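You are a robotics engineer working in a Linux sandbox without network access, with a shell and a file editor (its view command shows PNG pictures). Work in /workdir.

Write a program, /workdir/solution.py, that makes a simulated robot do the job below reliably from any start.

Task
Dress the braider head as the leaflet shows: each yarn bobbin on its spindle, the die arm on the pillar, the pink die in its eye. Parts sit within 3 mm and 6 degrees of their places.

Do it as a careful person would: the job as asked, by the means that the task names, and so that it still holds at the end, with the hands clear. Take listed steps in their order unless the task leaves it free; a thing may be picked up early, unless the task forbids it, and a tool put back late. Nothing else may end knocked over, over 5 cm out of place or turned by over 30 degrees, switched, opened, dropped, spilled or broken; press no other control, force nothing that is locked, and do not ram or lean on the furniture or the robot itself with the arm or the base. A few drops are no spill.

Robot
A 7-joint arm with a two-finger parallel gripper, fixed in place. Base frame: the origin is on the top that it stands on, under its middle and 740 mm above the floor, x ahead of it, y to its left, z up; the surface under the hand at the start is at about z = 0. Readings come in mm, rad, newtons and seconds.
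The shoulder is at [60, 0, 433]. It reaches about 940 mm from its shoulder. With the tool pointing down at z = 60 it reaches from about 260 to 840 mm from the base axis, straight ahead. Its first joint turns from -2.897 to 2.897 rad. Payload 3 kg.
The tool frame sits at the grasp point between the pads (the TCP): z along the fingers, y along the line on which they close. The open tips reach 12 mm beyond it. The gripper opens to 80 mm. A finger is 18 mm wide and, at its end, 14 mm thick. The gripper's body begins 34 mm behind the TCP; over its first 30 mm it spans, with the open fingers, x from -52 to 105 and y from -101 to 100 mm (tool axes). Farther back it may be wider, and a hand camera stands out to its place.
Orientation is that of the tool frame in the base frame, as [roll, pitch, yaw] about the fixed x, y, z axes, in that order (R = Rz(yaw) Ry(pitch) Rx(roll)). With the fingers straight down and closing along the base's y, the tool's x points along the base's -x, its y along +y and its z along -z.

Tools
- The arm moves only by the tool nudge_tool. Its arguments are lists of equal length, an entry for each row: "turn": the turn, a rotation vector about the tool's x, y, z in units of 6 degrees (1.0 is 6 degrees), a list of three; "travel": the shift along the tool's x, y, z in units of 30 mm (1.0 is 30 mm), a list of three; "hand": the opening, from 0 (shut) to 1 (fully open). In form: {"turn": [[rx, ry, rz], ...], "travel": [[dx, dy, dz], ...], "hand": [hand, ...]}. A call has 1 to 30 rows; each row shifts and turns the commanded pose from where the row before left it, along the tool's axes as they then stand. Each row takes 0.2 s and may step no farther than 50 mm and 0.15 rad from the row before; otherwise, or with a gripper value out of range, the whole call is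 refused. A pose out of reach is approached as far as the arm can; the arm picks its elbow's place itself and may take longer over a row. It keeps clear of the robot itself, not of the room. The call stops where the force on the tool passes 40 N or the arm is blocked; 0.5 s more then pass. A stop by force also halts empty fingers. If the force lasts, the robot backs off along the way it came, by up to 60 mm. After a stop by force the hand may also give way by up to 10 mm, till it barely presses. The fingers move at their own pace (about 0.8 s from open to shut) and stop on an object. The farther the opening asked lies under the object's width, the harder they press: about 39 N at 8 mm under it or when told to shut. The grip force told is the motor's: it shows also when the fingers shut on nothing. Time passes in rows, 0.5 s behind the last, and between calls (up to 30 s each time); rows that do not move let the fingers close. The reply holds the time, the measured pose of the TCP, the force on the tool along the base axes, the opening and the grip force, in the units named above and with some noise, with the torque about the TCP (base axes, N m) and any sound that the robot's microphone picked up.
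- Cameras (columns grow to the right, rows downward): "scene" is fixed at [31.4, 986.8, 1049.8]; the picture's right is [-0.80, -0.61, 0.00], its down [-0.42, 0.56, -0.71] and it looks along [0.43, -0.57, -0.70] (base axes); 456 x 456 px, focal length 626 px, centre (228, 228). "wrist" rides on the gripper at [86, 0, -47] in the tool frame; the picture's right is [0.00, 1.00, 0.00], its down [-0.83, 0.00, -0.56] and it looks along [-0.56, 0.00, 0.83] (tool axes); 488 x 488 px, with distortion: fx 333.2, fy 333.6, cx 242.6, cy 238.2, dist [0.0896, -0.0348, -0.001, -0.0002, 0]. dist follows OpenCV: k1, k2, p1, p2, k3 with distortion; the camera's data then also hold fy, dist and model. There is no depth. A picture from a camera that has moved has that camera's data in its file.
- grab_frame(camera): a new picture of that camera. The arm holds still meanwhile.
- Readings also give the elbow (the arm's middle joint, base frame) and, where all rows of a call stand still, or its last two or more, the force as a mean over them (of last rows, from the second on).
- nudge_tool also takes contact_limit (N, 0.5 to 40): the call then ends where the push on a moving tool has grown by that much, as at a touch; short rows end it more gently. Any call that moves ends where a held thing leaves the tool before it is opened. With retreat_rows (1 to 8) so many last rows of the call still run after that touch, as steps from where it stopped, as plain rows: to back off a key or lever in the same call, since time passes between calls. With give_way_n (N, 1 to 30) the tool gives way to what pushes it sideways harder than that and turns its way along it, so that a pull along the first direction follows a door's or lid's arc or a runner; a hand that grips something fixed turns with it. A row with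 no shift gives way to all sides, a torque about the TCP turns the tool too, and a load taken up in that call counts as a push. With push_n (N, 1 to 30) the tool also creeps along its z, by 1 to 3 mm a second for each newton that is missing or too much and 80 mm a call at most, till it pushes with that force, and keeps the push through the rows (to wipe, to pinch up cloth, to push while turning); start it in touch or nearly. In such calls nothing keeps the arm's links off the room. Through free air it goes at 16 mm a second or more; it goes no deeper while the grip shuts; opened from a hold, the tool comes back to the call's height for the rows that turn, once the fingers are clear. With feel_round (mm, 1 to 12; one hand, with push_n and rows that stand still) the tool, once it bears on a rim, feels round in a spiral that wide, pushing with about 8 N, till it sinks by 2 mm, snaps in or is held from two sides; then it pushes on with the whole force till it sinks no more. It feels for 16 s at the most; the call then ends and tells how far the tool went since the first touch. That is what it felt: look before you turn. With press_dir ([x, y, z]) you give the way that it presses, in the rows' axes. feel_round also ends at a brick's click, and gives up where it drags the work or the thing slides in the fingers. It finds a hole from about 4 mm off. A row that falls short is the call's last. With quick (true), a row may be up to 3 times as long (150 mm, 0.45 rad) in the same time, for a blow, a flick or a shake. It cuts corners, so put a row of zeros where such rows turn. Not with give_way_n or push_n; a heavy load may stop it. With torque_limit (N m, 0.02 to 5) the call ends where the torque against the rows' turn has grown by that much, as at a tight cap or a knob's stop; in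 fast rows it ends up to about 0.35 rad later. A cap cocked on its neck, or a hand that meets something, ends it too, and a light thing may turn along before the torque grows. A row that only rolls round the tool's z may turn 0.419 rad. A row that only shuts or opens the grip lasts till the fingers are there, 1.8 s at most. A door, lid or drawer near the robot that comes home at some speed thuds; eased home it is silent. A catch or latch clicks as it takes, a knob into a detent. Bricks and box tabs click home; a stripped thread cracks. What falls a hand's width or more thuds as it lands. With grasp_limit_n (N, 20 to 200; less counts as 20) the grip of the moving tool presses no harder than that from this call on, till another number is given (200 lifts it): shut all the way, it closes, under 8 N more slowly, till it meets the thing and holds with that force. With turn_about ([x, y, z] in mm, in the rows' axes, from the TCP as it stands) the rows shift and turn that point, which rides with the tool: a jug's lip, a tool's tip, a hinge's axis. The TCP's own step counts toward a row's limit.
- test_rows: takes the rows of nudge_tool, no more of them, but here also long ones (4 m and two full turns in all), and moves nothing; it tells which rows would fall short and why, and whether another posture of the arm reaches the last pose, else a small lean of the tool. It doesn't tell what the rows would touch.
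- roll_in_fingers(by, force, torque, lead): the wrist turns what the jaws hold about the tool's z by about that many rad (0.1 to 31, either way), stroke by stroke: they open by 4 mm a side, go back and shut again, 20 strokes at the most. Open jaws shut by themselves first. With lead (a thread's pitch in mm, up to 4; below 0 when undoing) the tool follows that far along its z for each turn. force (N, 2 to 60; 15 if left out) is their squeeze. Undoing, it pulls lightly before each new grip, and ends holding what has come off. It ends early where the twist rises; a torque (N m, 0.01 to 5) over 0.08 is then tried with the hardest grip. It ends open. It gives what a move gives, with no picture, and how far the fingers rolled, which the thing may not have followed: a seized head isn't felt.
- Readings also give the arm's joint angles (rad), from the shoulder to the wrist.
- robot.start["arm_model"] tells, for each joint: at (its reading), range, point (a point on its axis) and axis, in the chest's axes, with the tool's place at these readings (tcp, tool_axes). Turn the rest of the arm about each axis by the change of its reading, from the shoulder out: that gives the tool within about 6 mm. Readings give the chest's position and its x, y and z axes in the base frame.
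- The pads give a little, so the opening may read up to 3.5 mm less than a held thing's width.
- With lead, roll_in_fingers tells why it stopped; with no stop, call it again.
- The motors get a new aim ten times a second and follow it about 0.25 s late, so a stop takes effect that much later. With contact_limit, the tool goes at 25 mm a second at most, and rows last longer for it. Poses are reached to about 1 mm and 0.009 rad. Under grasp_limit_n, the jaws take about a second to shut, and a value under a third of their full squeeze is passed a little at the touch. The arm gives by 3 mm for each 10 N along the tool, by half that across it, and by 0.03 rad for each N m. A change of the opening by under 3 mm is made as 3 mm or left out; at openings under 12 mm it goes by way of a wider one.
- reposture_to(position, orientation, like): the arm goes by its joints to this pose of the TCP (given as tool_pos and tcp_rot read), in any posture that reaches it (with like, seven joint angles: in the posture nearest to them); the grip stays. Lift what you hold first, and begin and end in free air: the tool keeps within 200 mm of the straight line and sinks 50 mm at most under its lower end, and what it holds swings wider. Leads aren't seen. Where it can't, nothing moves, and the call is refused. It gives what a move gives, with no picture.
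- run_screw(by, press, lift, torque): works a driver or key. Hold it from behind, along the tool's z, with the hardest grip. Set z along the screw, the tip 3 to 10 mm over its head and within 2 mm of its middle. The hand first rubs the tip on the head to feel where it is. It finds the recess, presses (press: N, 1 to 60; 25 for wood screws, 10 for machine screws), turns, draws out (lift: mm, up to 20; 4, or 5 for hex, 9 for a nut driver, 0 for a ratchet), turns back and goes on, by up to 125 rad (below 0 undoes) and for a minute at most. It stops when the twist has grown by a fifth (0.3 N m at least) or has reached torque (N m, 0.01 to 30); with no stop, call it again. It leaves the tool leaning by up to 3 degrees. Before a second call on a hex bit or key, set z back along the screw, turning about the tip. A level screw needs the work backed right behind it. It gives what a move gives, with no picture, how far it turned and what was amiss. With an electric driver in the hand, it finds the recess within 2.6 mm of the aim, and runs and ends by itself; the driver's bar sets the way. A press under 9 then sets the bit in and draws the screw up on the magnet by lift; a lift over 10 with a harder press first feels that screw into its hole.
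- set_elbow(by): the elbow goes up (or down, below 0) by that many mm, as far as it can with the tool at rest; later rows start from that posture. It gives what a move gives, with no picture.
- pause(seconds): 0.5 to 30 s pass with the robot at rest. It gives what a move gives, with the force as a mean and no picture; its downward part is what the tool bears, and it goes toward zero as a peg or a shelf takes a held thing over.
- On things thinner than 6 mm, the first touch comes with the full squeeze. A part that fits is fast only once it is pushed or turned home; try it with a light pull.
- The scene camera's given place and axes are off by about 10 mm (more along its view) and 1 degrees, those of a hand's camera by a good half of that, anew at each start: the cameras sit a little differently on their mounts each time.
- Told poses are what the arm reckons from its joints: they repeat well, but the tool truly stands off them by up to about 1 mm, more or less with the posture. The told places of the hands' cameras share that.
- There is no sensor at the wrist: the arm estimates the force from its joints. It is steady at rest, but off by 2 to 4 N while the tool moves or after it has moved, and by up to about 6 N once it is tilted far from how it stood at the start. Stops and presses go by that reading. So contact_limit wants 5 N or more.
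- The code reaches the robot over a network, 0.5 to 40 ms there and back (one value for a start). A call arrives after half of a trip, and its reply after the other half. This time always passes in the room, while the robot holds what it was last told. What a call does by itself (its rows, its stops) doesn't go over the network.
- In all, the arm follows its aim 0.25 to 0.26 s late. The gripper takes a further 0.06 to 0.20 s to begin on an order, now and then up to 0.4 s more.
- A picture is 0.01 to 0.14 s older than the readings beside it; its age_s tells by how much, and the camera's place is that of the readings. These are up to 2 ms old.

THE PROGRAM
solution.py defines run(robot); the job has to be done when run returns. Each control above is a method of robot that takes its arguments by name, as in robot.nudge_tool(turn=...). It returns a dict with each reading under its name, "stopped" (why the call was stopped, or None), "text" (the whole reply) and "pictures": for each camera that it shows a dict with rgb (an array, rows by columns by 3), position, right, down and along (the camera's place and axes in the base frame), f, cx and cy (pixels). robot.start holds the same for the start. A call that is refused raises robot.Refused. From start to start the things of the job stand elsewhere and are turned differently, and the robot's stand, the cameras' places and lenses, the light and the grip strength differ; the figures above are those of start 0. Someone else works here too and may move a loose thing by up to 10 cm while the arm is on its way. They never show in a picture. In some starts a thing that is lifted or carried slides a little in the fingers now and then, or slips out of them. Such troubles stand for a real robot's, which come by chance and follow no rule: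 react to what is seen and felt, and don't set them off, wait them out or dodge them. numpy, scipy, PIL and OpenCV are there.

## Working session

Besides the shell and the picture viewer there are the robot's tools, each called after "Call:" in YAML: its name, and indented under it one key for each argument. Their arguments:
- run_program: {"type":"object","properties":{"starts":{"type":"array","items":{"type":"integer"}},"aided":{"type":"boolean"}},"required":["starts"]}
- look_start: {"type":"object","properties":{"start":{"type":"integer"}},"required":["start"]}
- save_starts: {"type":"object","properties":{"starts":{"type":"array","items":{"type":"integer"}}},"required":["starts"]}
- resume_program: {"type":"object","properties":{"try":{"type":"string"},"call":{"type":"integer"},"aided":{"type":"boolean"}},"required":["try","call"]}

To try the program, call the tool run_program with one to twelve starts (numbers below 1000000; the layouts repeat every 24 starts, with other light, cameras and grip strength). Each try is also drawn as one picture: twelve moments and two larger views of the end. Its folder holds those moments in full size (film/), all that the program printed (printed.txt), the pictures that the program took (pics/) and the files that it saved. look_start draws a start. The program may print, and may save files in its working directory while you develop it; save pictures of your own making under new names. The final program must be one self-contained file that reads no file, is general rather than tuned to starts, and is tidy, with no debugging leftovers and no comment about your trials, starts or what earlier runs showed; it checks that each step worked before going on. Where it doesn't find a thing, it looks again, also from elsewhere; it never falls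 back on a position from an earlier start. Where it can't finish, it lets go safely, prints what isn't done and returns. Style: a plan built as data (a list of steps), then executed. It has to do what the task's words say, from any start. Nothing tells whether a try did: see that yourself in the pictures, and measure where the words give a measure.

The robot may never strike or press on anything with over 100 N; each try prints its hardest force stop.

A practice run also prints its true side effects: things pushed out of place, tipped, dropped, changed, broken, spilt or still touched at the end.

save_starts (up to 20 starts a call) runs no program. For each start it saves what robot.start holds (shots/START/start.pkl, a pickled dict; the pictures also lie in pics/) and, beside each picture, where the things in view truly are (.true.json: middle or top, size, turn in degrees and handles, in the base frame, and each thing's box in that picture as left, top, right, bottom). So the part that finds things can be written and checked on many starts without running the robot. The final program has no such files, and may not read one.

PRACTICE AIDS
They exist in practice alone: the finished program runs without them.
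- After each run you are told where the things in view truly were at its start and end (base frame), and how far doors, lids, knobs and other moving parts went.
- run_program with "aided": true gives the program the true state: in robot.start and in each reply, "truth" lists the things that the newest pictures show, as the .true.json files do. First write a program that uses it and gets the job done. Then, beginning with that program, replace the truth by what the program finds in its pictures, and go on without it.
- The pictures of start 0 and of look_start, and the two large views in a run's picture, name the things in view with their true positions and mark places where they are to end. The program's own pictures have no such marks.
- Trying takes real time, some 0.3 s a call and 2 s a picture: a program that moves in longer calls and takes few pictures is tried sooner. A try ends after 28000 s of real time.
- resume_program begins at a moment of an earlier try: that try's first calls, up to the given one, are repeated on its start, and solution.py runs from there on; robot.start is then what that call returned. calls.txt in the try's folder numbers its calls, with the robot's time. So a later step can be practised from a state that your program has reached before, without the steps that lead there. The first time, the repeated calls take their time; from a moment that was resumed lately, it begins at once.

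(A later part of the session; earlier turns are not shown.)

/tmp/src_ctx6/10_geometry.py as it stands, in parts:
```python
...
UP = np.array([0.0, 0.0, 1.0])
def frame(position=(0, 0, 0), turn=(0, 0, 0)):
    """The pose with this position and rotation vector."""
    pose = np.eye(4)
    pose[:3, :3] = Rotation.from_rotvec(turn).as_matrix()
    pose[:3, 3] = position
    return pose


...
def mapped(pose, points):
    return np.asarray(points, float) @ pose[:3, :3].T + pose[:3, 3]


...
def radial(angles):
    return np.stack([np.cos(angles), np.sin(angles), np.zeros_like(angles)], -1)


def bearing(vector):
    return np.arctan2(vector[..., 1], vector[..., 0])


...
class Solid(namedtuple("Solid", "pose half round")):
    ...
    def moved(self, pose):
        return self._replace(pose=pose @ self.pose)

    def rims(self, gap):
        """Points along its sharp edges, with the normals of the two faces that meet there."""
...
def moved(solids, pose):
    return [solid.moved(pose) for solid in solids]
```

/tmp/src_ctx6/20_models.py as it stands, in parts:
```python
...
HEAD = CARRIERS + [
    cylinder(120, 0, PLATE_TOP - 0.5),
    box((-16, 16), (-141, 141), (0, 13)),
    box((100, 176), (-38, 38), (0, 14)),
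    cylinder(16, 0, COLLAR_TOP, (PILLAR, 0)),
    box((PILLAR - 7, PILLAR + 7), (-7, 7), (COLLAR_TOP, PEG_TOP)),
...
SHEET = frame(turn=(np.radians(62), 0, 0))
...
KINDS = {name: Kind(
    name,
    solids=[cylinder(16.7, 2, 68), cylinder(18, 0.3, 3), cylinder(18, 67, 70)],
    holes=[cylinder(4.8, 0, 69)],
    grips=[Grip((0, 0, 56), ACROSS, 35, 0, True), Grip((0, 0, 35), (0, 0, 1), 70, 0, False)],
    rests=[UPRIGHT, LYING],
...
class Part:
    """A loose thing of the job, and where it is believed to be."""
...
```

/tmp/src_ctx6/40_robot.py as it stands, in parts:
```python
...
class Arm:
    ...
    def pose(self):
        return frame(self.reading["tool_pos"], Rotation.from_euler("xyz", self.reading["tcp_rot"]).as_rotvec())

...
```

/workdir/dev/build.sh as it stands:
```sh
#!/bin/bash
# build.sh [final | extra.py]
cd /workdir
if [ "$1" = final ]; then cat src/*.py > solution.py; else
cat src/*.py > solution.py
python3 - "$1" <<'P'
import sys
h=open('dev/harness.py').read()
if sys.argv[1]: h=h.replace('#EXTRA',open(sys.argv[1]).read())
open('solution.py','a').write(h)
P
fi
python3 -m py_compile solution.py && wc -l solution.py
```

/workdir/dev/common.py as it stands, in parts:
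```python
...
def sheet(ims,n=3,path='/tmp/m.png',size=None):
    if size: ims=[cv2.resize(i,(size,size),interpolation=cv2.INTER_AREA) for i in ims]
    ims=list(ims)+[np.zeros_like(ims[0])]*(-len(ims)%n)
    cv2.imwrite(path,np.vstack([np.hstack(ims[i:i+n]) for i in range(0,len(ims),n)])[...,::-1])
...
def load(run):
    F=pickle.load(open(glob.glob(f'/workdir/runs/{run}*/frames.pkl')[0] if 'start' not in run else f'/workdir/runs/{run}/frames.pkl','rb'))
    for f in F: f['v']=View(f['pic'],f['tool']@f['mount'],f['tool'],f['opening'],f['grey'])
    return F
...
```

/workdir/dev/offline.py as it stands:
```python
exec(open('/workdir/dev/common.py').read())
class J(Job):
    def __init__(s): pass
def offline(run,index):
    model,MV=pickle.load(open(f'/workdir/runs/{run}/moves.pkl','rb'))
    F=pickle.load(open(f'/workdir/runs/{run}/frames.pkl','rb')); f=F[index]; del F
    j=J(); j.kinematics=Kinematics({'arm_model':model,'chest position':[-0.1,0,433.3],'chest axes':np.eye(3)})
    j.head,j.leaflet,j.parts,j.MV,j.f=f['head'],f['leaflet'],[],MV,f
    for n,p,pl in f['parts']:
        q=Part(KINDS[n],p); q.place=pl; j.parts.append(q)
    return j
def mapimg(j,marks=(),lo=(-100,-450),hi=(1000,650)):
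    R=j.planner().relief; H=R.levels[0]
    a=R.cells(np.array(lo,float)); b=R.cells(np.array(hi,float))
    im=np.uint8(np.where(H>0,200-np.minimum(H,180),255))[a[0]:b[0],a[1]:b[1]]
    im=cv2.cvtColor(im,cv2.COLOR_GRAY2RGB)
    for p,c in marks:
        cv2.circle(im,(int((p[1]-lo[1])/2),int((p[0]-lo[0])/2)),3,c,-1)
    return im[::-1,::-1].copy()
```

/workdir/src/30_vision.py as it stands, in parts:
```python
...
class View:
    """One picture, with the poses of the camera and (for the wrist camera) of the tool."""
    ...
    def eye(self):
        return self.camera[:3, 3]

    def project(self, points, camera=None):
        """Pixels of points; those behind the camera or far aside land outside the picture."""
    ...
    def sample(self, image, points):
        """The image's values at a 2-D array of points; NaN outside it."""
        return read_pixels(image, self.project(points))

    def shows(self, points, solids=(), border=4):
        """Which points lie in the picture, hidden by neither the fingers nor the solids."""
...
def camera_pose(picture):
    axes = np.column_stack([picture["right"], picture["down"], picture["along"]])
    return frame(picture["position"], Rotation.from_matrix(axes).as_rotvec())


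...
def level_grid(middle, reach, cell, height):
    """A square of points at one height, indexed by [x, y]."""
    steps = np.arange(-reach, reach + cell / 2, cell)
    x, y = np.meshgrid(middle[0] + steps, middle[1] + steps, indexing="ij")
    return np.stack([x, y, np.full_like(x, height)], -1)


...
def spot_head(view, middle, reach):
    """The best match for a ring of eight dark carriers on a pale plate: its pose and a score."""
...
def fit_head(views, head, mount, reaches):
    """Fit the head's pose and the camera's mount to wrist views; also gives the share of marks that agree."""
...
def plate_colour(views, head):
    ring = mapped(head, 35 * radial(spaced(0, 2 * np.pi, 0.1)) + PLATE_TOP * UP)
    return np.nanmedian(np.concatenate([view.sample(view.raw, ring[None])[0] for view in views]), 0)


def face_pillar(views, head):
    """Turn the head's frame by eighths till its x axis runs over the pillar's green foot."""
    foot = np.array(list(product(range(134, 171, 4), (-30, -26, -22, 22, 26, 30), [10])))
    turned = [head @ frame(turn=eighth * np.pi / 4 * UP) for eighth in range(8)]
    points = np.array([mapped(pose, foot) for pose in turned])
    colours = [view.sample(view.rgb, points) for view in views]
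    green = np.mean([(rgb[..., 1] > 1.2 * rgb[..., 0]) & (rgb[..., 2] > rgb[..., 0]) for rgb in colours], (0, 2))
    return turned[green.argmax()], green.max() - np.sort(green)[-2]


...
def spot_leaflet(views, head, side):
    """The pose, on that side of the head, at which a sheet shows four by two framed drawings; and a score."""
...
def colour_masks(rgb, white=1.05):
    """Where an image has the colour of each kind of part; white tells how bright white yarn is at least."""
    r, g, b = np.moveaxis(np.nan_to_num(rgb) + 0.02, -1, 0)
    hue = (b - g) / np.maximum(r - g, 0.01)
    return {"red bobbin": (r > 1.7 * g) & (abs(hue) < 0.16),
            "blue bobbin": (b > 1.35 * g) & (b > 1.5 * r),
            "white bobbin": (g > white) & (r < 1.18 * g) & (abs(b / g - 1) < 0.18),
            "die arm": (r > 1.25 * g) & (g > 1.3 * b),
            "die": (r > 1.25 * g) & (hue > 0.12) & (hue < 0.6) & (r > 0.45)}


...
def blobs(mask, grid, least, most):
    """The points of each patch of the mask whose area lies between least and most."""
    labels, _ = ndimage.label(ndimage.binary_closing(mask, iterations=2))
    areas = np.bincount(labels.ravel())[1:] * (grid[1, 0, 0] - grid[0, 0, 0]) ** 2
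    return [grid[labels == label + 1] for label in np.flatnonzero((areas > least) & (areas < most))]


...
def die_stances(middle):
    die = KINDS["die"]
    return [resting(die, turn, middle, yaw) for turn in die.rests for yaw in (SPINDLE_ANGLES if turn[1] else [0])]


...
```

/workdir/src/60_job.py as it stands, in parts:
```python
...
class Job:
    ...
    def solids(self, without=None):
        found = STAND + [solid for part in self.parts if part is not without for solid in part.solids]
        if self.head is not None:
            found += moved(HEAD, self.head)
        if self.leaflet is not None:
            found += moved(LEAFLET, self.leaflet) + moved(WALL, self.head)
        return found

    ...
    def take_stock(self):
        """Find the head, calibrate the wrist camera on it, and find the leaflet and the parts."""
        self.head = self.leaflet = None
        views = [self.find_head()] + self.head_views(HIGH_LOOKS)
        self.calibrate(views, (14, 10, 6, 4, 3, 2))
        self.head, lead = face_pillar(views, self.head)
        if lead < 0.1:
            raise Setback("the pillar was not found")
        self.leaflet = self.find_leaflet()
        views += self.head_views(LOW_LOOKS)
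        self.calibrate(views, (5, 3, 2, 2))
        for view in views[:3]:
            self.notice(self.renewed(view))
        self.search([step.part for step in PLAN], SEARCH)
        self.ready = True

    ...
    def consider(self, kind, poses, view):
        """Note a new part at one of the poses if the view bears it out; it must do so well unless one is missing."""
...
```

View /tmp/a.png

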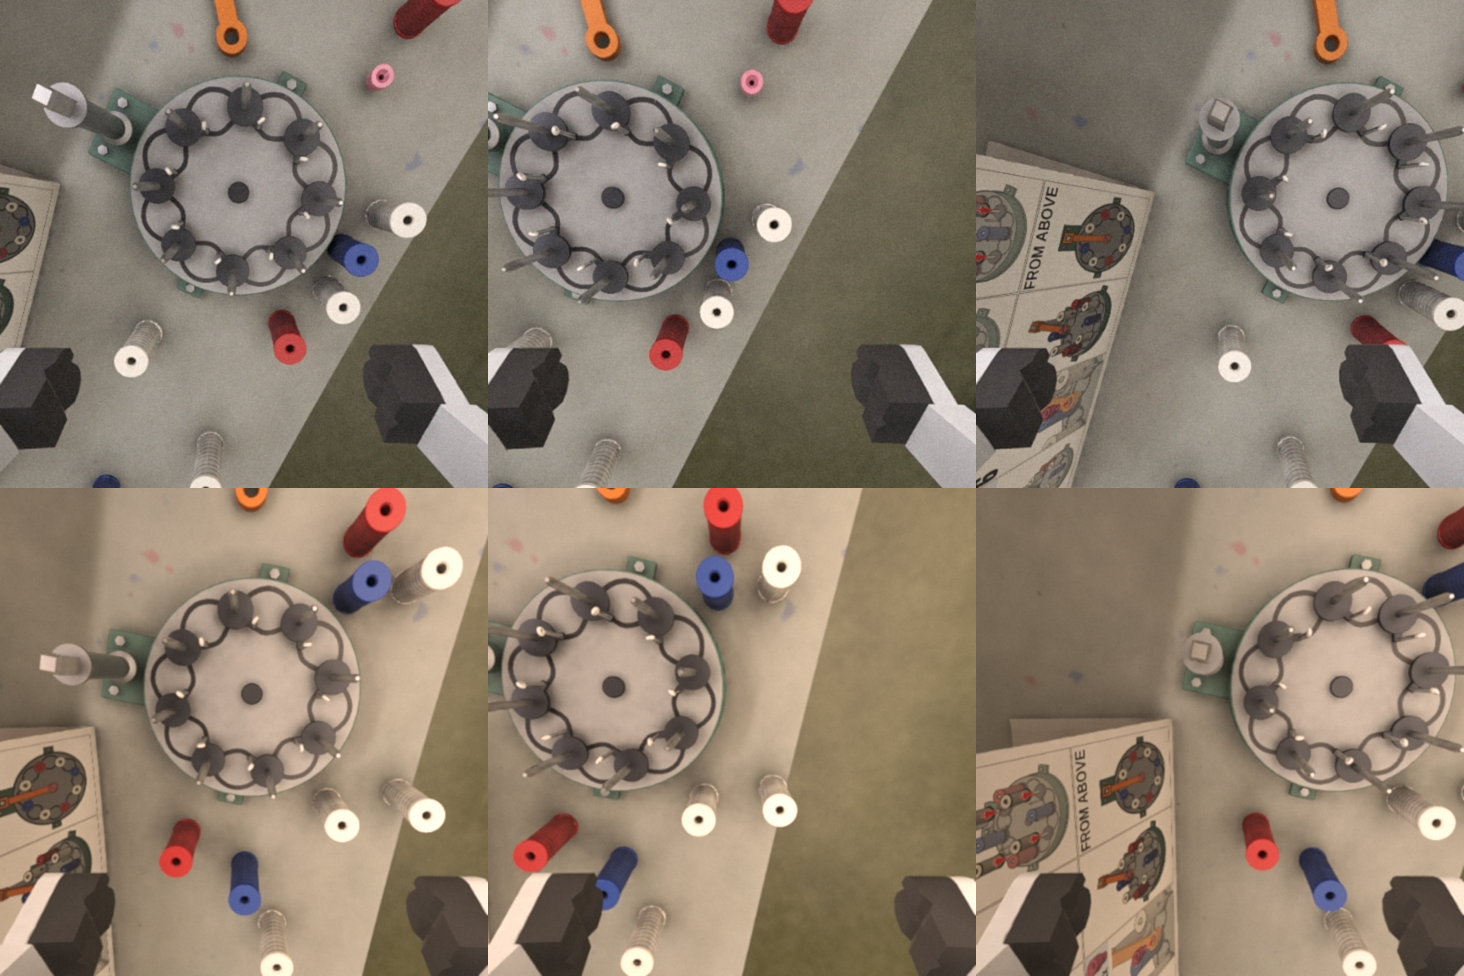

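```bash
cd /workdir; cat > dev/firstviews.py <<'P'
exec(open('/workdir/dev/common.py').read())
import os
def pic(p):
    d=json.load(open(p[:-3]+'json')); d['rgb']=cv2.imread(p)[...,::-1].copy(); return d
def runviews(run,n=None):
    P=sorted(glob.glob(f'/workdir/runs/{run}/pics/*wrist.png'))
    R=np.column_stack([[0,1,0],[-0.83,0,-0.56],[-0.56,0,0.83]])
    mount=frame((86,0,-47),Rotation.from_matrix(R).as_rotvec())
    V=[]
    for p in P[1:n]:
        d=pic(p); c=camera_pose(d); V.append(View(d,c,c@inv(mount)))
    return V,mount
def calib(run):
    V,mount=runviews(run,8)
    ahead=V[0].camera[:3,2]; head,s=spot_head(V[0],V[0].eye-ahead*V[0].eye[2]/ahead[2],260)
    g=plate_colour(V,head)
    for v in V: v.rgb=v.raw/np.float32(g)
    head,mount,q=fit_head(V,head,mount,(14,10,6,4,3,2))
    return head,mount,g,q,s
if __name__=='__main__' and len(sys.argv)>1 and sys.argv[1]=='all':
    out={}
    for r in sorted(glob.glob('/workdir/runs/0[23]*_start*')):
        r=r.split('/')[-1]
        if int(r[:3])<26: continue
        try: out[r]=calib(r)
        except Exception as e: print(r,e)
    pickle.dump(out,open('/workdir/dev/calibs.pkl','wb'))
P
time python3 dev/firstviews.py all
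python3 - <<'P'
exec(open('/workdir/dev/firstviews.py').read())
C=pickle.load(open('/workdir/dev/calibs.pkl','rb'))
foot = np.array(list(product(range(134, 171, 4), (-30, -26, -22, 22, 26, 30), [10])))
rows=[]
for r,(head,mount,g,q,s) in C.items():
    V,_=runviews(r,8)
    for v in V: v.rgb=v.raw/np.float32(g); v.camera=v.tool@mount
    turned=[head@frame(turn=e*np.pi/4*UP) for e in range(8)]
    pts=np.array([mapped(p,foot) for p in turned])
    col=np.concatenate([v.sample(v.rgb,pts) for v in V],1)+0.02
    old=face_pillar(V,head)[1]
    gr=np.log(col[...,1]/col[...,0])
    m=np.nanmedian(gr,1); b=m.argmax()
    rows.append((old,r,round(q,2),round(s,1),m[b].round(3),np.sort(m)[-2].round(3),np.nanmedian(np.log(col[b,:,2]/col[b,:,0])).round(3),g.round()))
for x in sorted(rows): print(f'{x[0]:.2f}',*x[1:])
P
```

```text
0.08 031_start17 0.93 8.3 0.138 0.006 0.08 [195. 171. 153.]
0.12 031_start15 0.94 8.5 0.133 0.004 0.09 [165. 157. 153.]
0.19 029_start120 0.93 8.4 0.142 0.007 0.063 [174. 165. 156.]
0.21 030_start120 0.93 8.4 0.137 0.004 0.06 [167. 159. 150.]
0.22 031_start19 0.93 7.6 0.124 0.001 0.05 [193. 183. 167.]
0.23 029_start122 0.93 8.3 0.146 0.006 0.083 [162. 163. 154.]
0.24 026_start74 0.94 7.9 0.137 0.005 0.047 [188. 166. 142.]
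0.24 027_start96 0.93 7.9 0.14 0.006 0.1 [165. 165. 169.]
0.25 029_start131 0.93 8.4 0.14 0.007 0.066 [176. 161. 144.]
0.25 030_start147 0.93 8.5 0.128 0.007 0.058 [157. 155. 140.]
0.26 031_start21 0.94 8.4 0.131 0.003 0.068 [181. 176. 166.]
0.27 030_start146 0.94 8.4 0.146 0.003 0.078 [151. 146. 138.]
0.28 031_start23 0.93 8.1 0.136 0.003 0.074 [150. 145. 135.]
0.30 029_start124 0.94 8.7 0.141 0.0 0.074 [176. 177. 163.]
0.30 027_start99 0.93 7.6 0.132 0.006 0.066 [199. 194. 181.]
0.31 031_start13 0.94 8.2 0.13 0.005 0.06 [169. 151. 142.]
0.32 031_start20 0.93 8.5 0.197 0.004 0.109 [161. 152. 142.]
0.32 026_start83 0.93 8.2 0.166 0.003 0.1 [143. 138. 135.]
0.35 029_start126 0.93 8.5 0.149 0.004 0.079 [157. 149. 141.]
0.35 030_start152 0.93 8.5 0.163 0.005 0.099 [159. 155. 155.]
0.35 026_start77 0.93 8.1 0.157 0.005 0.085 [152. 147. 139.]
0.36 027_start98 0.93 8.0 0.169 0.008 0.091 [188. 178. 167.]
0.37 026_start72 0.93 8.3 0.16 0.005 0.103 [173. 170. 161.]
0.38 030_start128 0.92 8.2 0.169 0.006 0.105 [168. 165. 159.]
0.38 028_start106 0.94 8.9 0.155 0.005 0.09 [150. 154. 156.]
0.38 026_start79 0.93 8.4 0.159 0.005 0.099 [160. 158. 151.]
0.39 029_start128 0.93 8.3 0.171 0.006 0.105 [168. 165. 159.]
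0.39 026_start80 0.93 8.5 0.17 0.007 0.087 [160. 150. 140.]
0.39 027_start104 0.94 8.0 0.161 0.008 0.104 [180. 179. 172.]
0.40 030_start148 0.93 8.1 0.159 0.001 0.071 [182. 170. 156.]
0.40 027_start106 0.94 8.9 0.159 0.008 0.094 [151. 154. 157.]
0.42 027_start100 0.93 8.4 0.163 -0.003 0.094 [190. 180. 173.]
0.42 029_start121 0.93 8.3 0.169 0.01 0.109 [165. 166. 168.]
0.43 030_start150 0.93 8.2 0.176 0.009 0.095 [177. 171. 159.]
0.43 027_start105 0.93 8.0 0.172 0.008 0.098 [133. 130. 128.]
0.46 030_start149 0.92 8.4 0.176 0.004 0.112 [178. 184. 189.]
0.46 026_start81 0.94 8.2 0.185 0.009 0.089 [153. 143. 135.]
0.46 027_start107 0.93 8.0 0.181 0.002 0.104 [160. 157. 148.]
0.46 031_start16 0.93 7.9 0.185 0.017 0.119 [170. 175. 177.]
0.47 030_start153 0.93 8.0 0.184 0.008 0.091 [149. 145. 138.]
0.48 030_start144 0.93 8.3 0.18 0.009 0.117 [126. 134. 135.]
0.48 029_start129 0.93 8.3 0.184 0.002 0.096 [164. 158. 151.]
0.48 031_start22 0.93 8.2 0.171 0.0 0.092 [155. 144. 131.]
0.48 027_start101 0.93 8.2 0.181 0.007 0.107 [154. 155. 149.]
0.49 027_start102 0.94 8.3 0.188 0.009 0.1 [150. 141. 132.]
0.49 026_start78 0.93 7.7 0.193 0.01 0.116 [170. 174. 169.]
0.50 031_start12 0.93 8.2 0.183 0.005 0.1 [169. 165. 157.]
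0.50 029_start123 0.93 7.8 0.188 0.007 0.104 [162. 158. 151.]
0.50 030_start145 0.93 8.2 0.179 0.006 0.104 [190. 190. 180.]
0.50 029_start125 0.94 7.8 0.185 0.006 0.104 [159. 153. 149.]
0.51 029_start127 0.93 8.3 0.178 0.004 0.096 [159. 149. 137.]
0.51 026_start73 0.93 7.9 0.186 0.004 0.091 [165. 155. 138.]
0.51 031_start14 0.94 7.8 0.181 0.006 0.106 [175. 175. 169.]
0.52 031_start18 0.93 8.3 0.191 0.009 0.118 [186. 182. 177.]
0.52 026_start76 0.88 8.1 0.186 0.001 0.103 [151. 152. 144.]
0.53 027_start97 0.94 7.9 0.187 0.005 0.091 [176. 169. 154.]
0.54 026_start82 0.94 8.4 0.206 0.007 0.117 [148. 149. 146.]
0.54 027_start103 0.93 8.1 0.186 0.006 0.101 [164. 157. 144.]
0.55 026_start75 0.94 7.8 0.186 0.005 0.102 [170. 162. 147.]
0.55 028_start97 0.94 8.0 0.19 0.004 0.088 [176. 169. 154.]
0.55 030_start151 0.93 8.0 0.197 0.007 0.124 [134. 132. 129.]
0.56 029_start130 0.93 7.9 0.198 0.004 0.105 [162. 159. 149.]
real	0m48.031s
user	0m47.148s
sys	0m0.796s
```

```bash
cd /workdir; python3 - <<'P'
def sub(path,a,b):
    s=open(path).read(); assert s.count(a)==1,(a,s.count(a)); open(path,'w').write(s.replace(a,b))
sub('src/30_vision.py','''    """Turn the head's frame by eighths till its x axis runs over the pillar's green foot."""''','''    """The head's frame, turned by eighths till x runs over the pillar's green foot; and how much greener that is."""''')
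sub('src/30_vision.py','''    colours = [view.sample(view.rgb, points) for view in views]
    green = np.mean([(rgb[..., 1] > 1.2 * rgb[..., 0]) & (rgb[..., 2] > rgb[..., 0]) for rgb in colours], (0, 2))
''','''    r, g, b = np.moveaxis(np.hstack([view.sample(view.rgb, points) for view in views]) + 0.02, -1, 0)
    green = np.nan_to_num(np.nanmedian(np.minimum(g - r, 2 * g - r - b) / g, 1))
''')
sub('src/60_job.py','if lead < 0.1:','if lead < 0.04:')
P
awk 'length>120' src/*.py
python3 - <<'P'
exec(open('/workdir/dev/firstviews.py').read())
C=pickle.load(open('/workdir/dev/calibs.pkl','rb'))
L=[]
for r,(head,mount,g,q,s) in C.items():
    V,_=runviews(r,8)
    for v in V: v.rgb=v.raw/np.float32(g); v.camera=v.tool@mount
    h,lead=face_pillar(V,head); L.append((int(r.split('start')[1])%24,round(np.degrees(bearing(h[:3,0]))),lead))
print(np.percentile([l[2] for l in L],[0,10,50,100]))
print(sorted({(a,b%360) for a,b,_ in L}))
P
grep -h "^leaflet" runs/0{26,27,28,29,30}*/log.txt | sed -E 's/.*score ([0-9.-]+).*/\1/' | sort -n | tr '\n' ' '
cat > /tmp/col.py <<'P'
exec(open('/workdir/dev/offline.py').read())
import collections
S=collections.defaultdict(list)
for run in sorted(glob.glob('/workdir/runs/0[23]*_start*/frames.pkl')):
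    run=run.split('/')[-2]
    if int(run[:3])<26: continue
    F=load(run); T=collections.defaultdict(list)
    for a,b in zip(F,F[1:]):
        if a['leaflet'] is None or a['held'] or a['tool'][2,3]<300: continue
        v=a['v']; j=J(); j.head,j.leaflet=b['head'],b['leaflet']; j.parts=[Part(KINDS[n],p) for n,p,_ in b['parts']]
        for part,(n,p,pl) in zip(j.parts,b['parts']):
            if pl or p[2,2]<0.97: continue
            if not any(m==n and norm((p-q)[:3,3])<3 for m,q,_ in a['parts']): continue
            ang=np.arange(16)*np.pi/8
            loc={'die':10*radial(ang)+28*UP,'die arm':np.c_[np.linspace(40,125,16),np.zeros(16),np.full(16,12)]}.get(n,11.5*radial(ang)+70*UP)
            P=mapped(p,loc)
            if v.shows(P,j.solids(part),10).all(): T[n].append(np.median(v.sample(v.rgb,P[None])[0],0)+0.02)
    for n,c in T.items(): S[n]+=[(run,x) for x in c]
    del F
pickle.dump(S,open('/tmp/col.pkl','wb'))
P
time python3 /tmp/col.py; python3 - <<'P'
import pickle,numpy as np
np.set_printoptions(precision=2,suppress=True,linewidth=170)
S=pickle.load(open('/tmp/col.pkl','rb'))
for n,L in S.items():
    c=np.array([x for _,x in L]); r,g,b=c.T; pc=lambda x:np.percentile(x,[0,2,10,50,90,98,100])
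    print(n,len(c))
    for k,x in {'r':r,'g':g,'r/g':r/g,'b/g':b/g,'g/b':g/b,'b/r':b/r,'hue':(b-g)/np.maximum(r-g,.01)}.items():
        if k in {'red bobbin':'r/g hue','blue bobbin':'b/g b/r','white bobbin':'g r/g b/g','die arm':'r/g g/b hue','die':'r r/g hue'}[n].split(): print('   ',k,pc(x))
P
```

```text
[0.11 0.12 0.15 0.18]
[(0, 270), (1, 180), (2, 180), (3, 225), (4, 270), (5, 225), (6, 270), (7, 270), (8, 225), (9, 270), (10, 225), (11, 270), (12, 225), (13, 270), (14, 135), (15, 270), (16, 225), (17, 180), (18, 180), (19, 180), (20, 225), (21, 270), (22, 270), (23, 180)]
1.87 1.88 1.90 2.04 2.04 2.05 2.09 2.14 2.15 2.16 2.16 2.17 2.18 2.19 2.21 2.21 2.22 2.23 2.24 2.26 2.28 2.29 2.29 2.32 2.32 2.33 2.34 2.34 2.36 2.42 2.42 2.43 2.44 2.45 2.46 2.47 2.51 2.55 2.58 2.58 2.61 2.63 2.63 2.65 2.69 2.72 2.75 2.81 2.82 white bobbin 873
    g [1.21 1.32 1.36 1.49 1.6  1.67 1.74]
    r/g [0.9  0.93 0.96 1.01 1.02 1.03 1.03]
    b/g [0.95 0.95 0.96 0.97 1.03 1.07 1.09]
die 345
    r [1.2  1.22 1.27 1.38 1.53 1.59 1.7 ]
    r/g [1.19 1.23 1.32 1.5  1.55 1.57 1.59]
    hue [0.21 0.22 0.24 0.26 0.29 0.41 0.5 ]
blue bobbin 286
    b/g [1.59 1.6  1.63 1.77 1.83 1.88 1.92]
    b/r [1.83 1.87 1.94 2.25 2.42 2.55 2.62]
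red bobbin 186
    r/g [2.14 2.21 2.34 2.64 2.8  2.9  2.97]
    hue [-0.01 -0.01 -0.01 -0.    0.01  0.01  0.01]
die arm 196
    r/g [1.42 1.53 1.55 1.66 1.71 1.73 1.77]
    g/b [1.53 1.57 1.61 1.87 2.05 2.1  2.25]
    hue [-1.17 -0.83 -0.76 -0.7  -0.67 -0.63 -0.59]
real	0m19.145s
user	0m16.369s
sys	0m2.760s
```

```bash
cd /workdir; python3 - <<'P'
import pickle,numpy as np,collections
np.set_printoptions(precision=2,suppress=True,linewidth=170)
S=pickle.load(open('/tmp/col.pkl','rb'))
R=collections.defaultdict(list)
for r,c in S['die']: R[r].append((c[0]/c[1],(c[2]-c[1])/(c[0]-c[1])))
for r,x in sorted(R.items(),key=lambda t:np.min(np.array(t[1])[:,0]))[:7]: print(r,np.array(x).T)
P
python3 - <<'P'
exec(open('/workdir/dev/firstviews.py').read())
C=pickle.load(open('/workdir/dev/calibs.pkl','rb'))
for r,(head,mount,g,q,s) in C.items():
    if not r.startswith('031'): continue
    V,_=runviews(r,32)
    for v in V: v.rgb=v.raw/np.float32(g); v.camera=v.tool@mount
    h,lead=face_pillar(V[:7],head)
    k={'031_start15':21,'031_start17':14}.get(r,7)
    lf,sc=spot_leaflet(V[k:k+2],h,1)
    neg=[round(spot_leaflet(V[k:k+2],h@frame(turn=a*UP),1)[1],2) for a in (np.pi,)]+[round(spot_leaflet(V[k:k+2],h,-1)[1],2)]
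    print(r,mapped(inv(h),lf[:3,3]),mapped(lf,(0,96.5,0)),round(np.degrees(bearing(lf[:3,0]))),round(sc,2),neg)
P
```

```text
030_start148 [[1.5  1.22 1.5  1.49 1.55 1.19 1.52 1.53 1.53]
 [0.28 0.41 0.26 0.3  0.27 0.44 0.26 0.26 0.27]]
027_start99 [[1.35 1.31 1.2  1.28 1.45]
 [0.28 0.32 0.5  0.33 0.29]]
027_start100 [[1.54 1.21 1.56 1.55 1.3  1.35 1.24 1.49 1.57]
 [0.27 0.42 0.27 0.27 0.27 0.25 0.35 0.25 0.28]]
029_start131 [[1.31 1.47 1.41 1.35 1.21 1.56]
 [0.31 0.28 0.29 0.28 0.47 0.27]]
030_start150 [[1.44 1.22 1.25 1.32 1.23 1.51 1.52 1.26 1.56]
 [0.28 0.43 0.37 0.33 0.4  0.26 0.27 0.38 0.27]]
029_start120 [[1.45 1.24 1.46 1.22 1.47]
 [0.29 0.39 0.29 0.42 0.28]]
030_start120 [[1.45 1.23 1.48 1.23 1.46]
 [0.28 0.41 0.29 0.38 0.26]]
031_start12 [200. 227.   0.] [ 361.09 -619.68   -0.01] 139 2.33 [np.float64(0.0), np.float64(1.17)]
031_start13 [246. 254.   0.] [ 692.13 -127.65   -0.04] 166 2.64 [np.float64(0.0), np.float64(0.78)]
031_start14 [243. 203.   0.] [ 31.05 416.57   0.  ] 28 2.25 [np.float64(0.36), np.float64(1.58)]
031_start15 [153. 307.   0.] [780.78 -37.05  -0.03] -172 2.58 [np.float64(0.0), np.float64(0.78)]
031_start16 [258. 186.   0.] [ 354.58 -555.87   -0.14] 134 2.53 [np.float64(0.0), np.float64(1.53)]
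031_start17 [136. 293.   0.] [ -69.05 -824.9     0.15] 103 2.41 [np.float64(0.0), np.float64(0.91)]
031_start18 [160. 347.   0.] [ -93.99 -742.89    0.02] 82 2.45 [np.float64(0.0), np.float64(0.52)]
031_start19 [167. 360.   0.] [  -0.49 -759.06   -0.04] 83 2.38 [np.float64(0.0), np.float64(0.6)]
031_start20 [203. 127.   0.] [ 374.94 -563.05    0.04] 151 2.27 [np.float64(0.0), np.float64(1.18)]
031_start21 [204. 315.   0.] [782.02 -86.77   0.01] -176 2.44 [np.float64(0.0), np.float64(0.89)]
031_start22 [270. 239.   0.] [ 702.48 -154.66    0.01] -178 2.64 [np.float64(0.0), np.float64(1.46)]
031_start23 [263. 190.   0.] [-147.29 -592.2     0.04] 85 2.81 [np.float64(0.0), np.float64(1.51)]
```

```bash
cd /workdir; cat > /tmp/die.py <<'P'
exec(open('/workdir/dev/offline.py').read())
import collections
cnt=collections.Counter()
for run in sorted(glob.glob('/workdir/runs/0[23]*_start*/frames.pkl')):
    run=run.split('/')[-2]
    if int(run[:3])<27: continue
    F=load(run)
    for a,b in zip(F,F[1:]):
        if a['leaflet'] is None or a['held'] or a['tool'][2,3]<300: continue
        v=a['v']; j=J(); j.head,j.leaflet=b['head'],b['leaflet']; j.parts=[Part(KINDS[n],p) for n,p,_ in b['parts']]
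        dies=[p for p,(n,_,pl) in zip(j.parts,b['parts']) if n=='die']
        if not dies or dies[0].pose[2,3]>50: continue
        d=dies[0]
        if not any(m=='die' and norm((d.pose-q)[:3,3])<3 for m,q,_ in a['parts']): continue
        vis=v.shows(np.vstack([s.rims(6)[0] for s in d.solids]),j.solids(d),12).all()
        ahead=v.camera[:3,2]; grid=level_grid(v.eye-ahead*v.eye[2]/ahead[2],330,1.5,18)
        r,g,bb=np.moveaxis(np.nan_to_num(v.sample(v.rgb,grid))+0.02,-1,0); hue=(bb-g)/np.maximum(r-g,.01)
        for th,hi in ((1.25,.6),(1.17,.7),(1.12,.8)):
            B=[p.mean(0) for p in blobs((r>th*g)&(hue>.12)&(hue<hi)&(r>.45),grid,250,1400)]
            hit=[norm((x-d.middle)[:2])<15 for x in B]
            cnt[th,'vis']+=vis; cnt[th,'hit']+=vis and any(hit)
            for x,h in zip(B,hit):
                if not h:
                    cnt[th,'other']+=1
                    n=len(j.parts); j2=J(); j2.head,j2.leaflet=j.head,j.leaflet; j2.parts=[p for p in j.parts if p is not d]
                    j2.consider(KINDS['die'],die_stances(x),v)
                    if len(j2.parts)==n: cnt[th,'false']+=1; print(run,th,x,d.middle)
    del F
print(sorted(cnt.items()))
P
time python3 /tmp/die.py
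```

```text
[((1.12, 'hit'), np.int64(265)), ((1.12, 'other'), 113), ((1.12, 'vis'), np.int64(265)), ((1.17, 'hit'), np.int64(265)), ((1.17, 'other'), 98), ((1.17, 'vis'), np.int64(265)), ((1.25, 'hit'), np.int64(265)), ((1.25, 'other'), 84), ((1.25, 'vis'), np.int64(265))]
real	0m23.149s
user	0m22.391s
sys	0m1.726s
```

```bash
cd /workdir; python3 - <<'P'
s=open('src/30_vision.py').read(); a='(r > 1.25 * g) & (hue > 0.12) & (hue < 0.6) & (r > 0.45)'; assert s.count(a)==1
open('src/30_vision.py','w').write(s.replace(a,'(r > 1.17 * g) & (hue > 0.12) & (hue < 0.7) & (r > 0.45)'))
P
cat > dev/endcheck.py <<'P'
exec(open('/workdir/dev/firstviews.py').read().split("if __name__")[0])
ims=[]
for r in sys.argv[1:]:
    r=r.split('/')[-1]
    head,mount,g,q,s=calib(r)
    V,_=runviews(r)
    for v in V: v.rgb=v.raw/np.float32(g); v.camera=v.tool@mount
    h,lead=face_pillar(V[:7],head)
    k={'031_start15':21,'031_start17':14}.get(r,7)
    lf,sc=spot_leaflet(V[k:k+2],h,1)
    u=np.linspace(-55,55,240); X,Y=np.meshgrid(149+u,62-u)
    P=mapped(lf@SHEET,np.stack([X,Y,0*X],-1))
    C=P[[0,0,-1,-1,120],[0,-1,0,-1,120]]
    def area(v):
        if not v.shows(C,moved(HEAD,h)).all() or v.tool[2,3]<300: return 0
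        return cv2.contourArea(np.float32(v.project(C[[0,1,3,2]])))
    v=max(V[:k+12],key=area)
    a=np.uint8(np.clip(np.nan_to_num(v.sample(v.rgb,P))*190,0,255))
    u=np.linspace(-170,170,240); X,Y=np.meshgrid(u,-u)
    P=mapped(h,np.stack([-X,-Y,0*X+116],-1)); v=V[-1]
    b=np.uint8(np.clip(np.nan_to_num(v.sample(v.rgb,P))*150,0,255))
    im=np.hstack([a,b]); cv2.putText(im,r.split('start')[1],(245,20),0,.7,(255,255,0),2); ims.append(im)
sheet(ims,3,'/tmp/a.png')
P
python3 dev/endcheck.py runs/031_*
```

```text
(no output)
```

View /tmp/a.png

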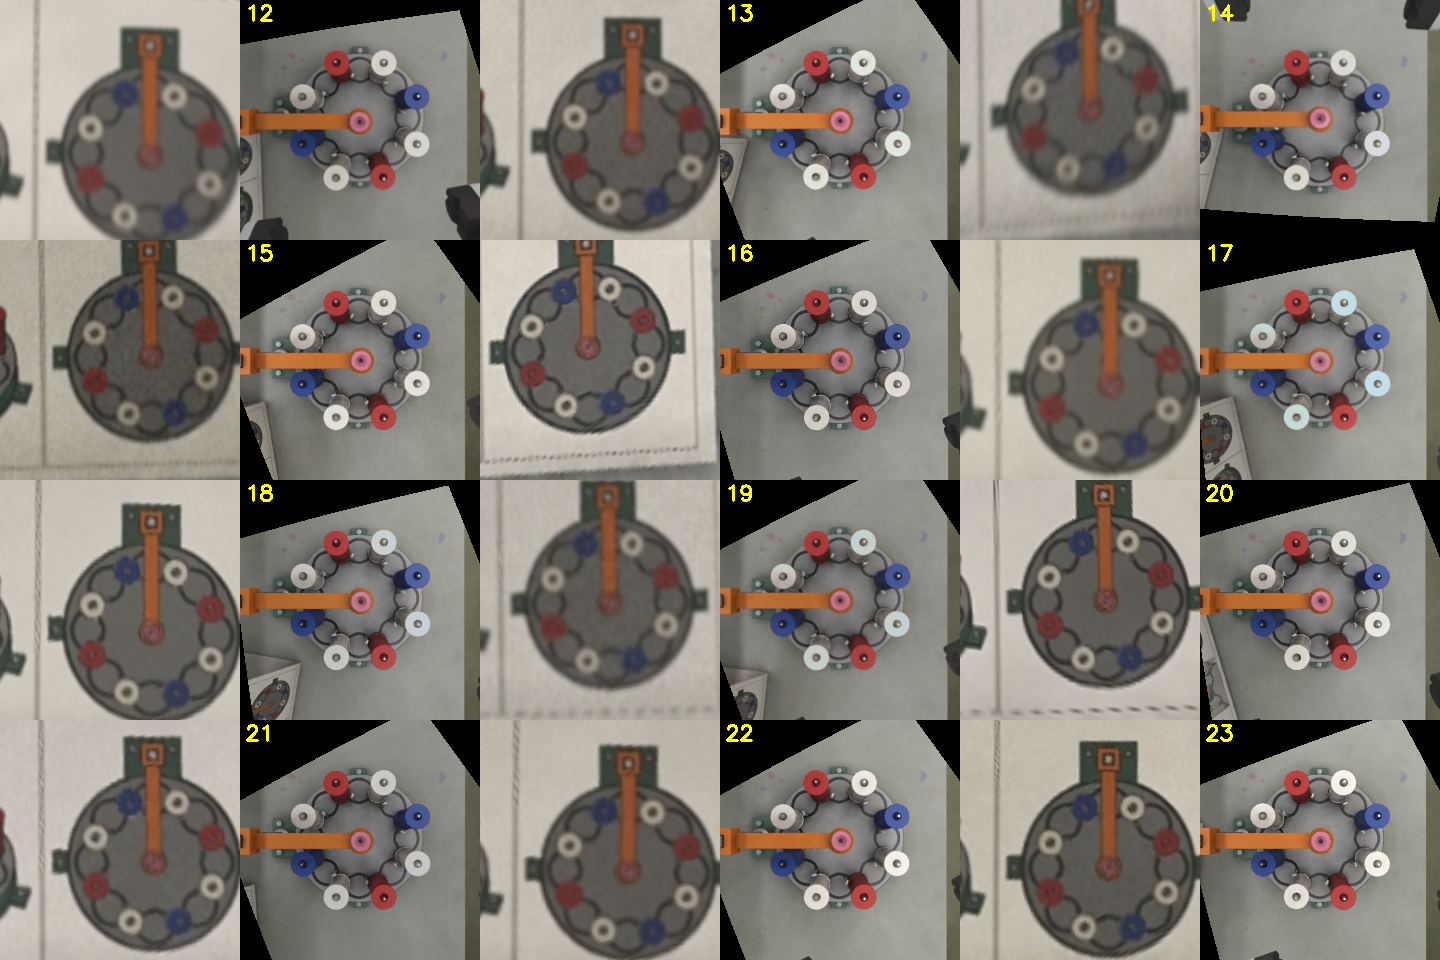

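```bash
cd /workdir; python3 - <<'P'
s=open('src/30_vision.py').read(); a='(g > white) & (r < 1.18 * g) & (abs(b / g - 1) < 0.18)'; assert s.count(a)==1
open('src/30_vision.py','w').write(s.replace(a,'(g > white) & (r < 1.18 * g) & (b > 0.82 * g) & (b < 1.3 * g)'))
P
dev/build.sh; df -h /workdir | tail -1
```

```text
1682 solution.py
/dev/vda        252G   12G   70G  15% /
```

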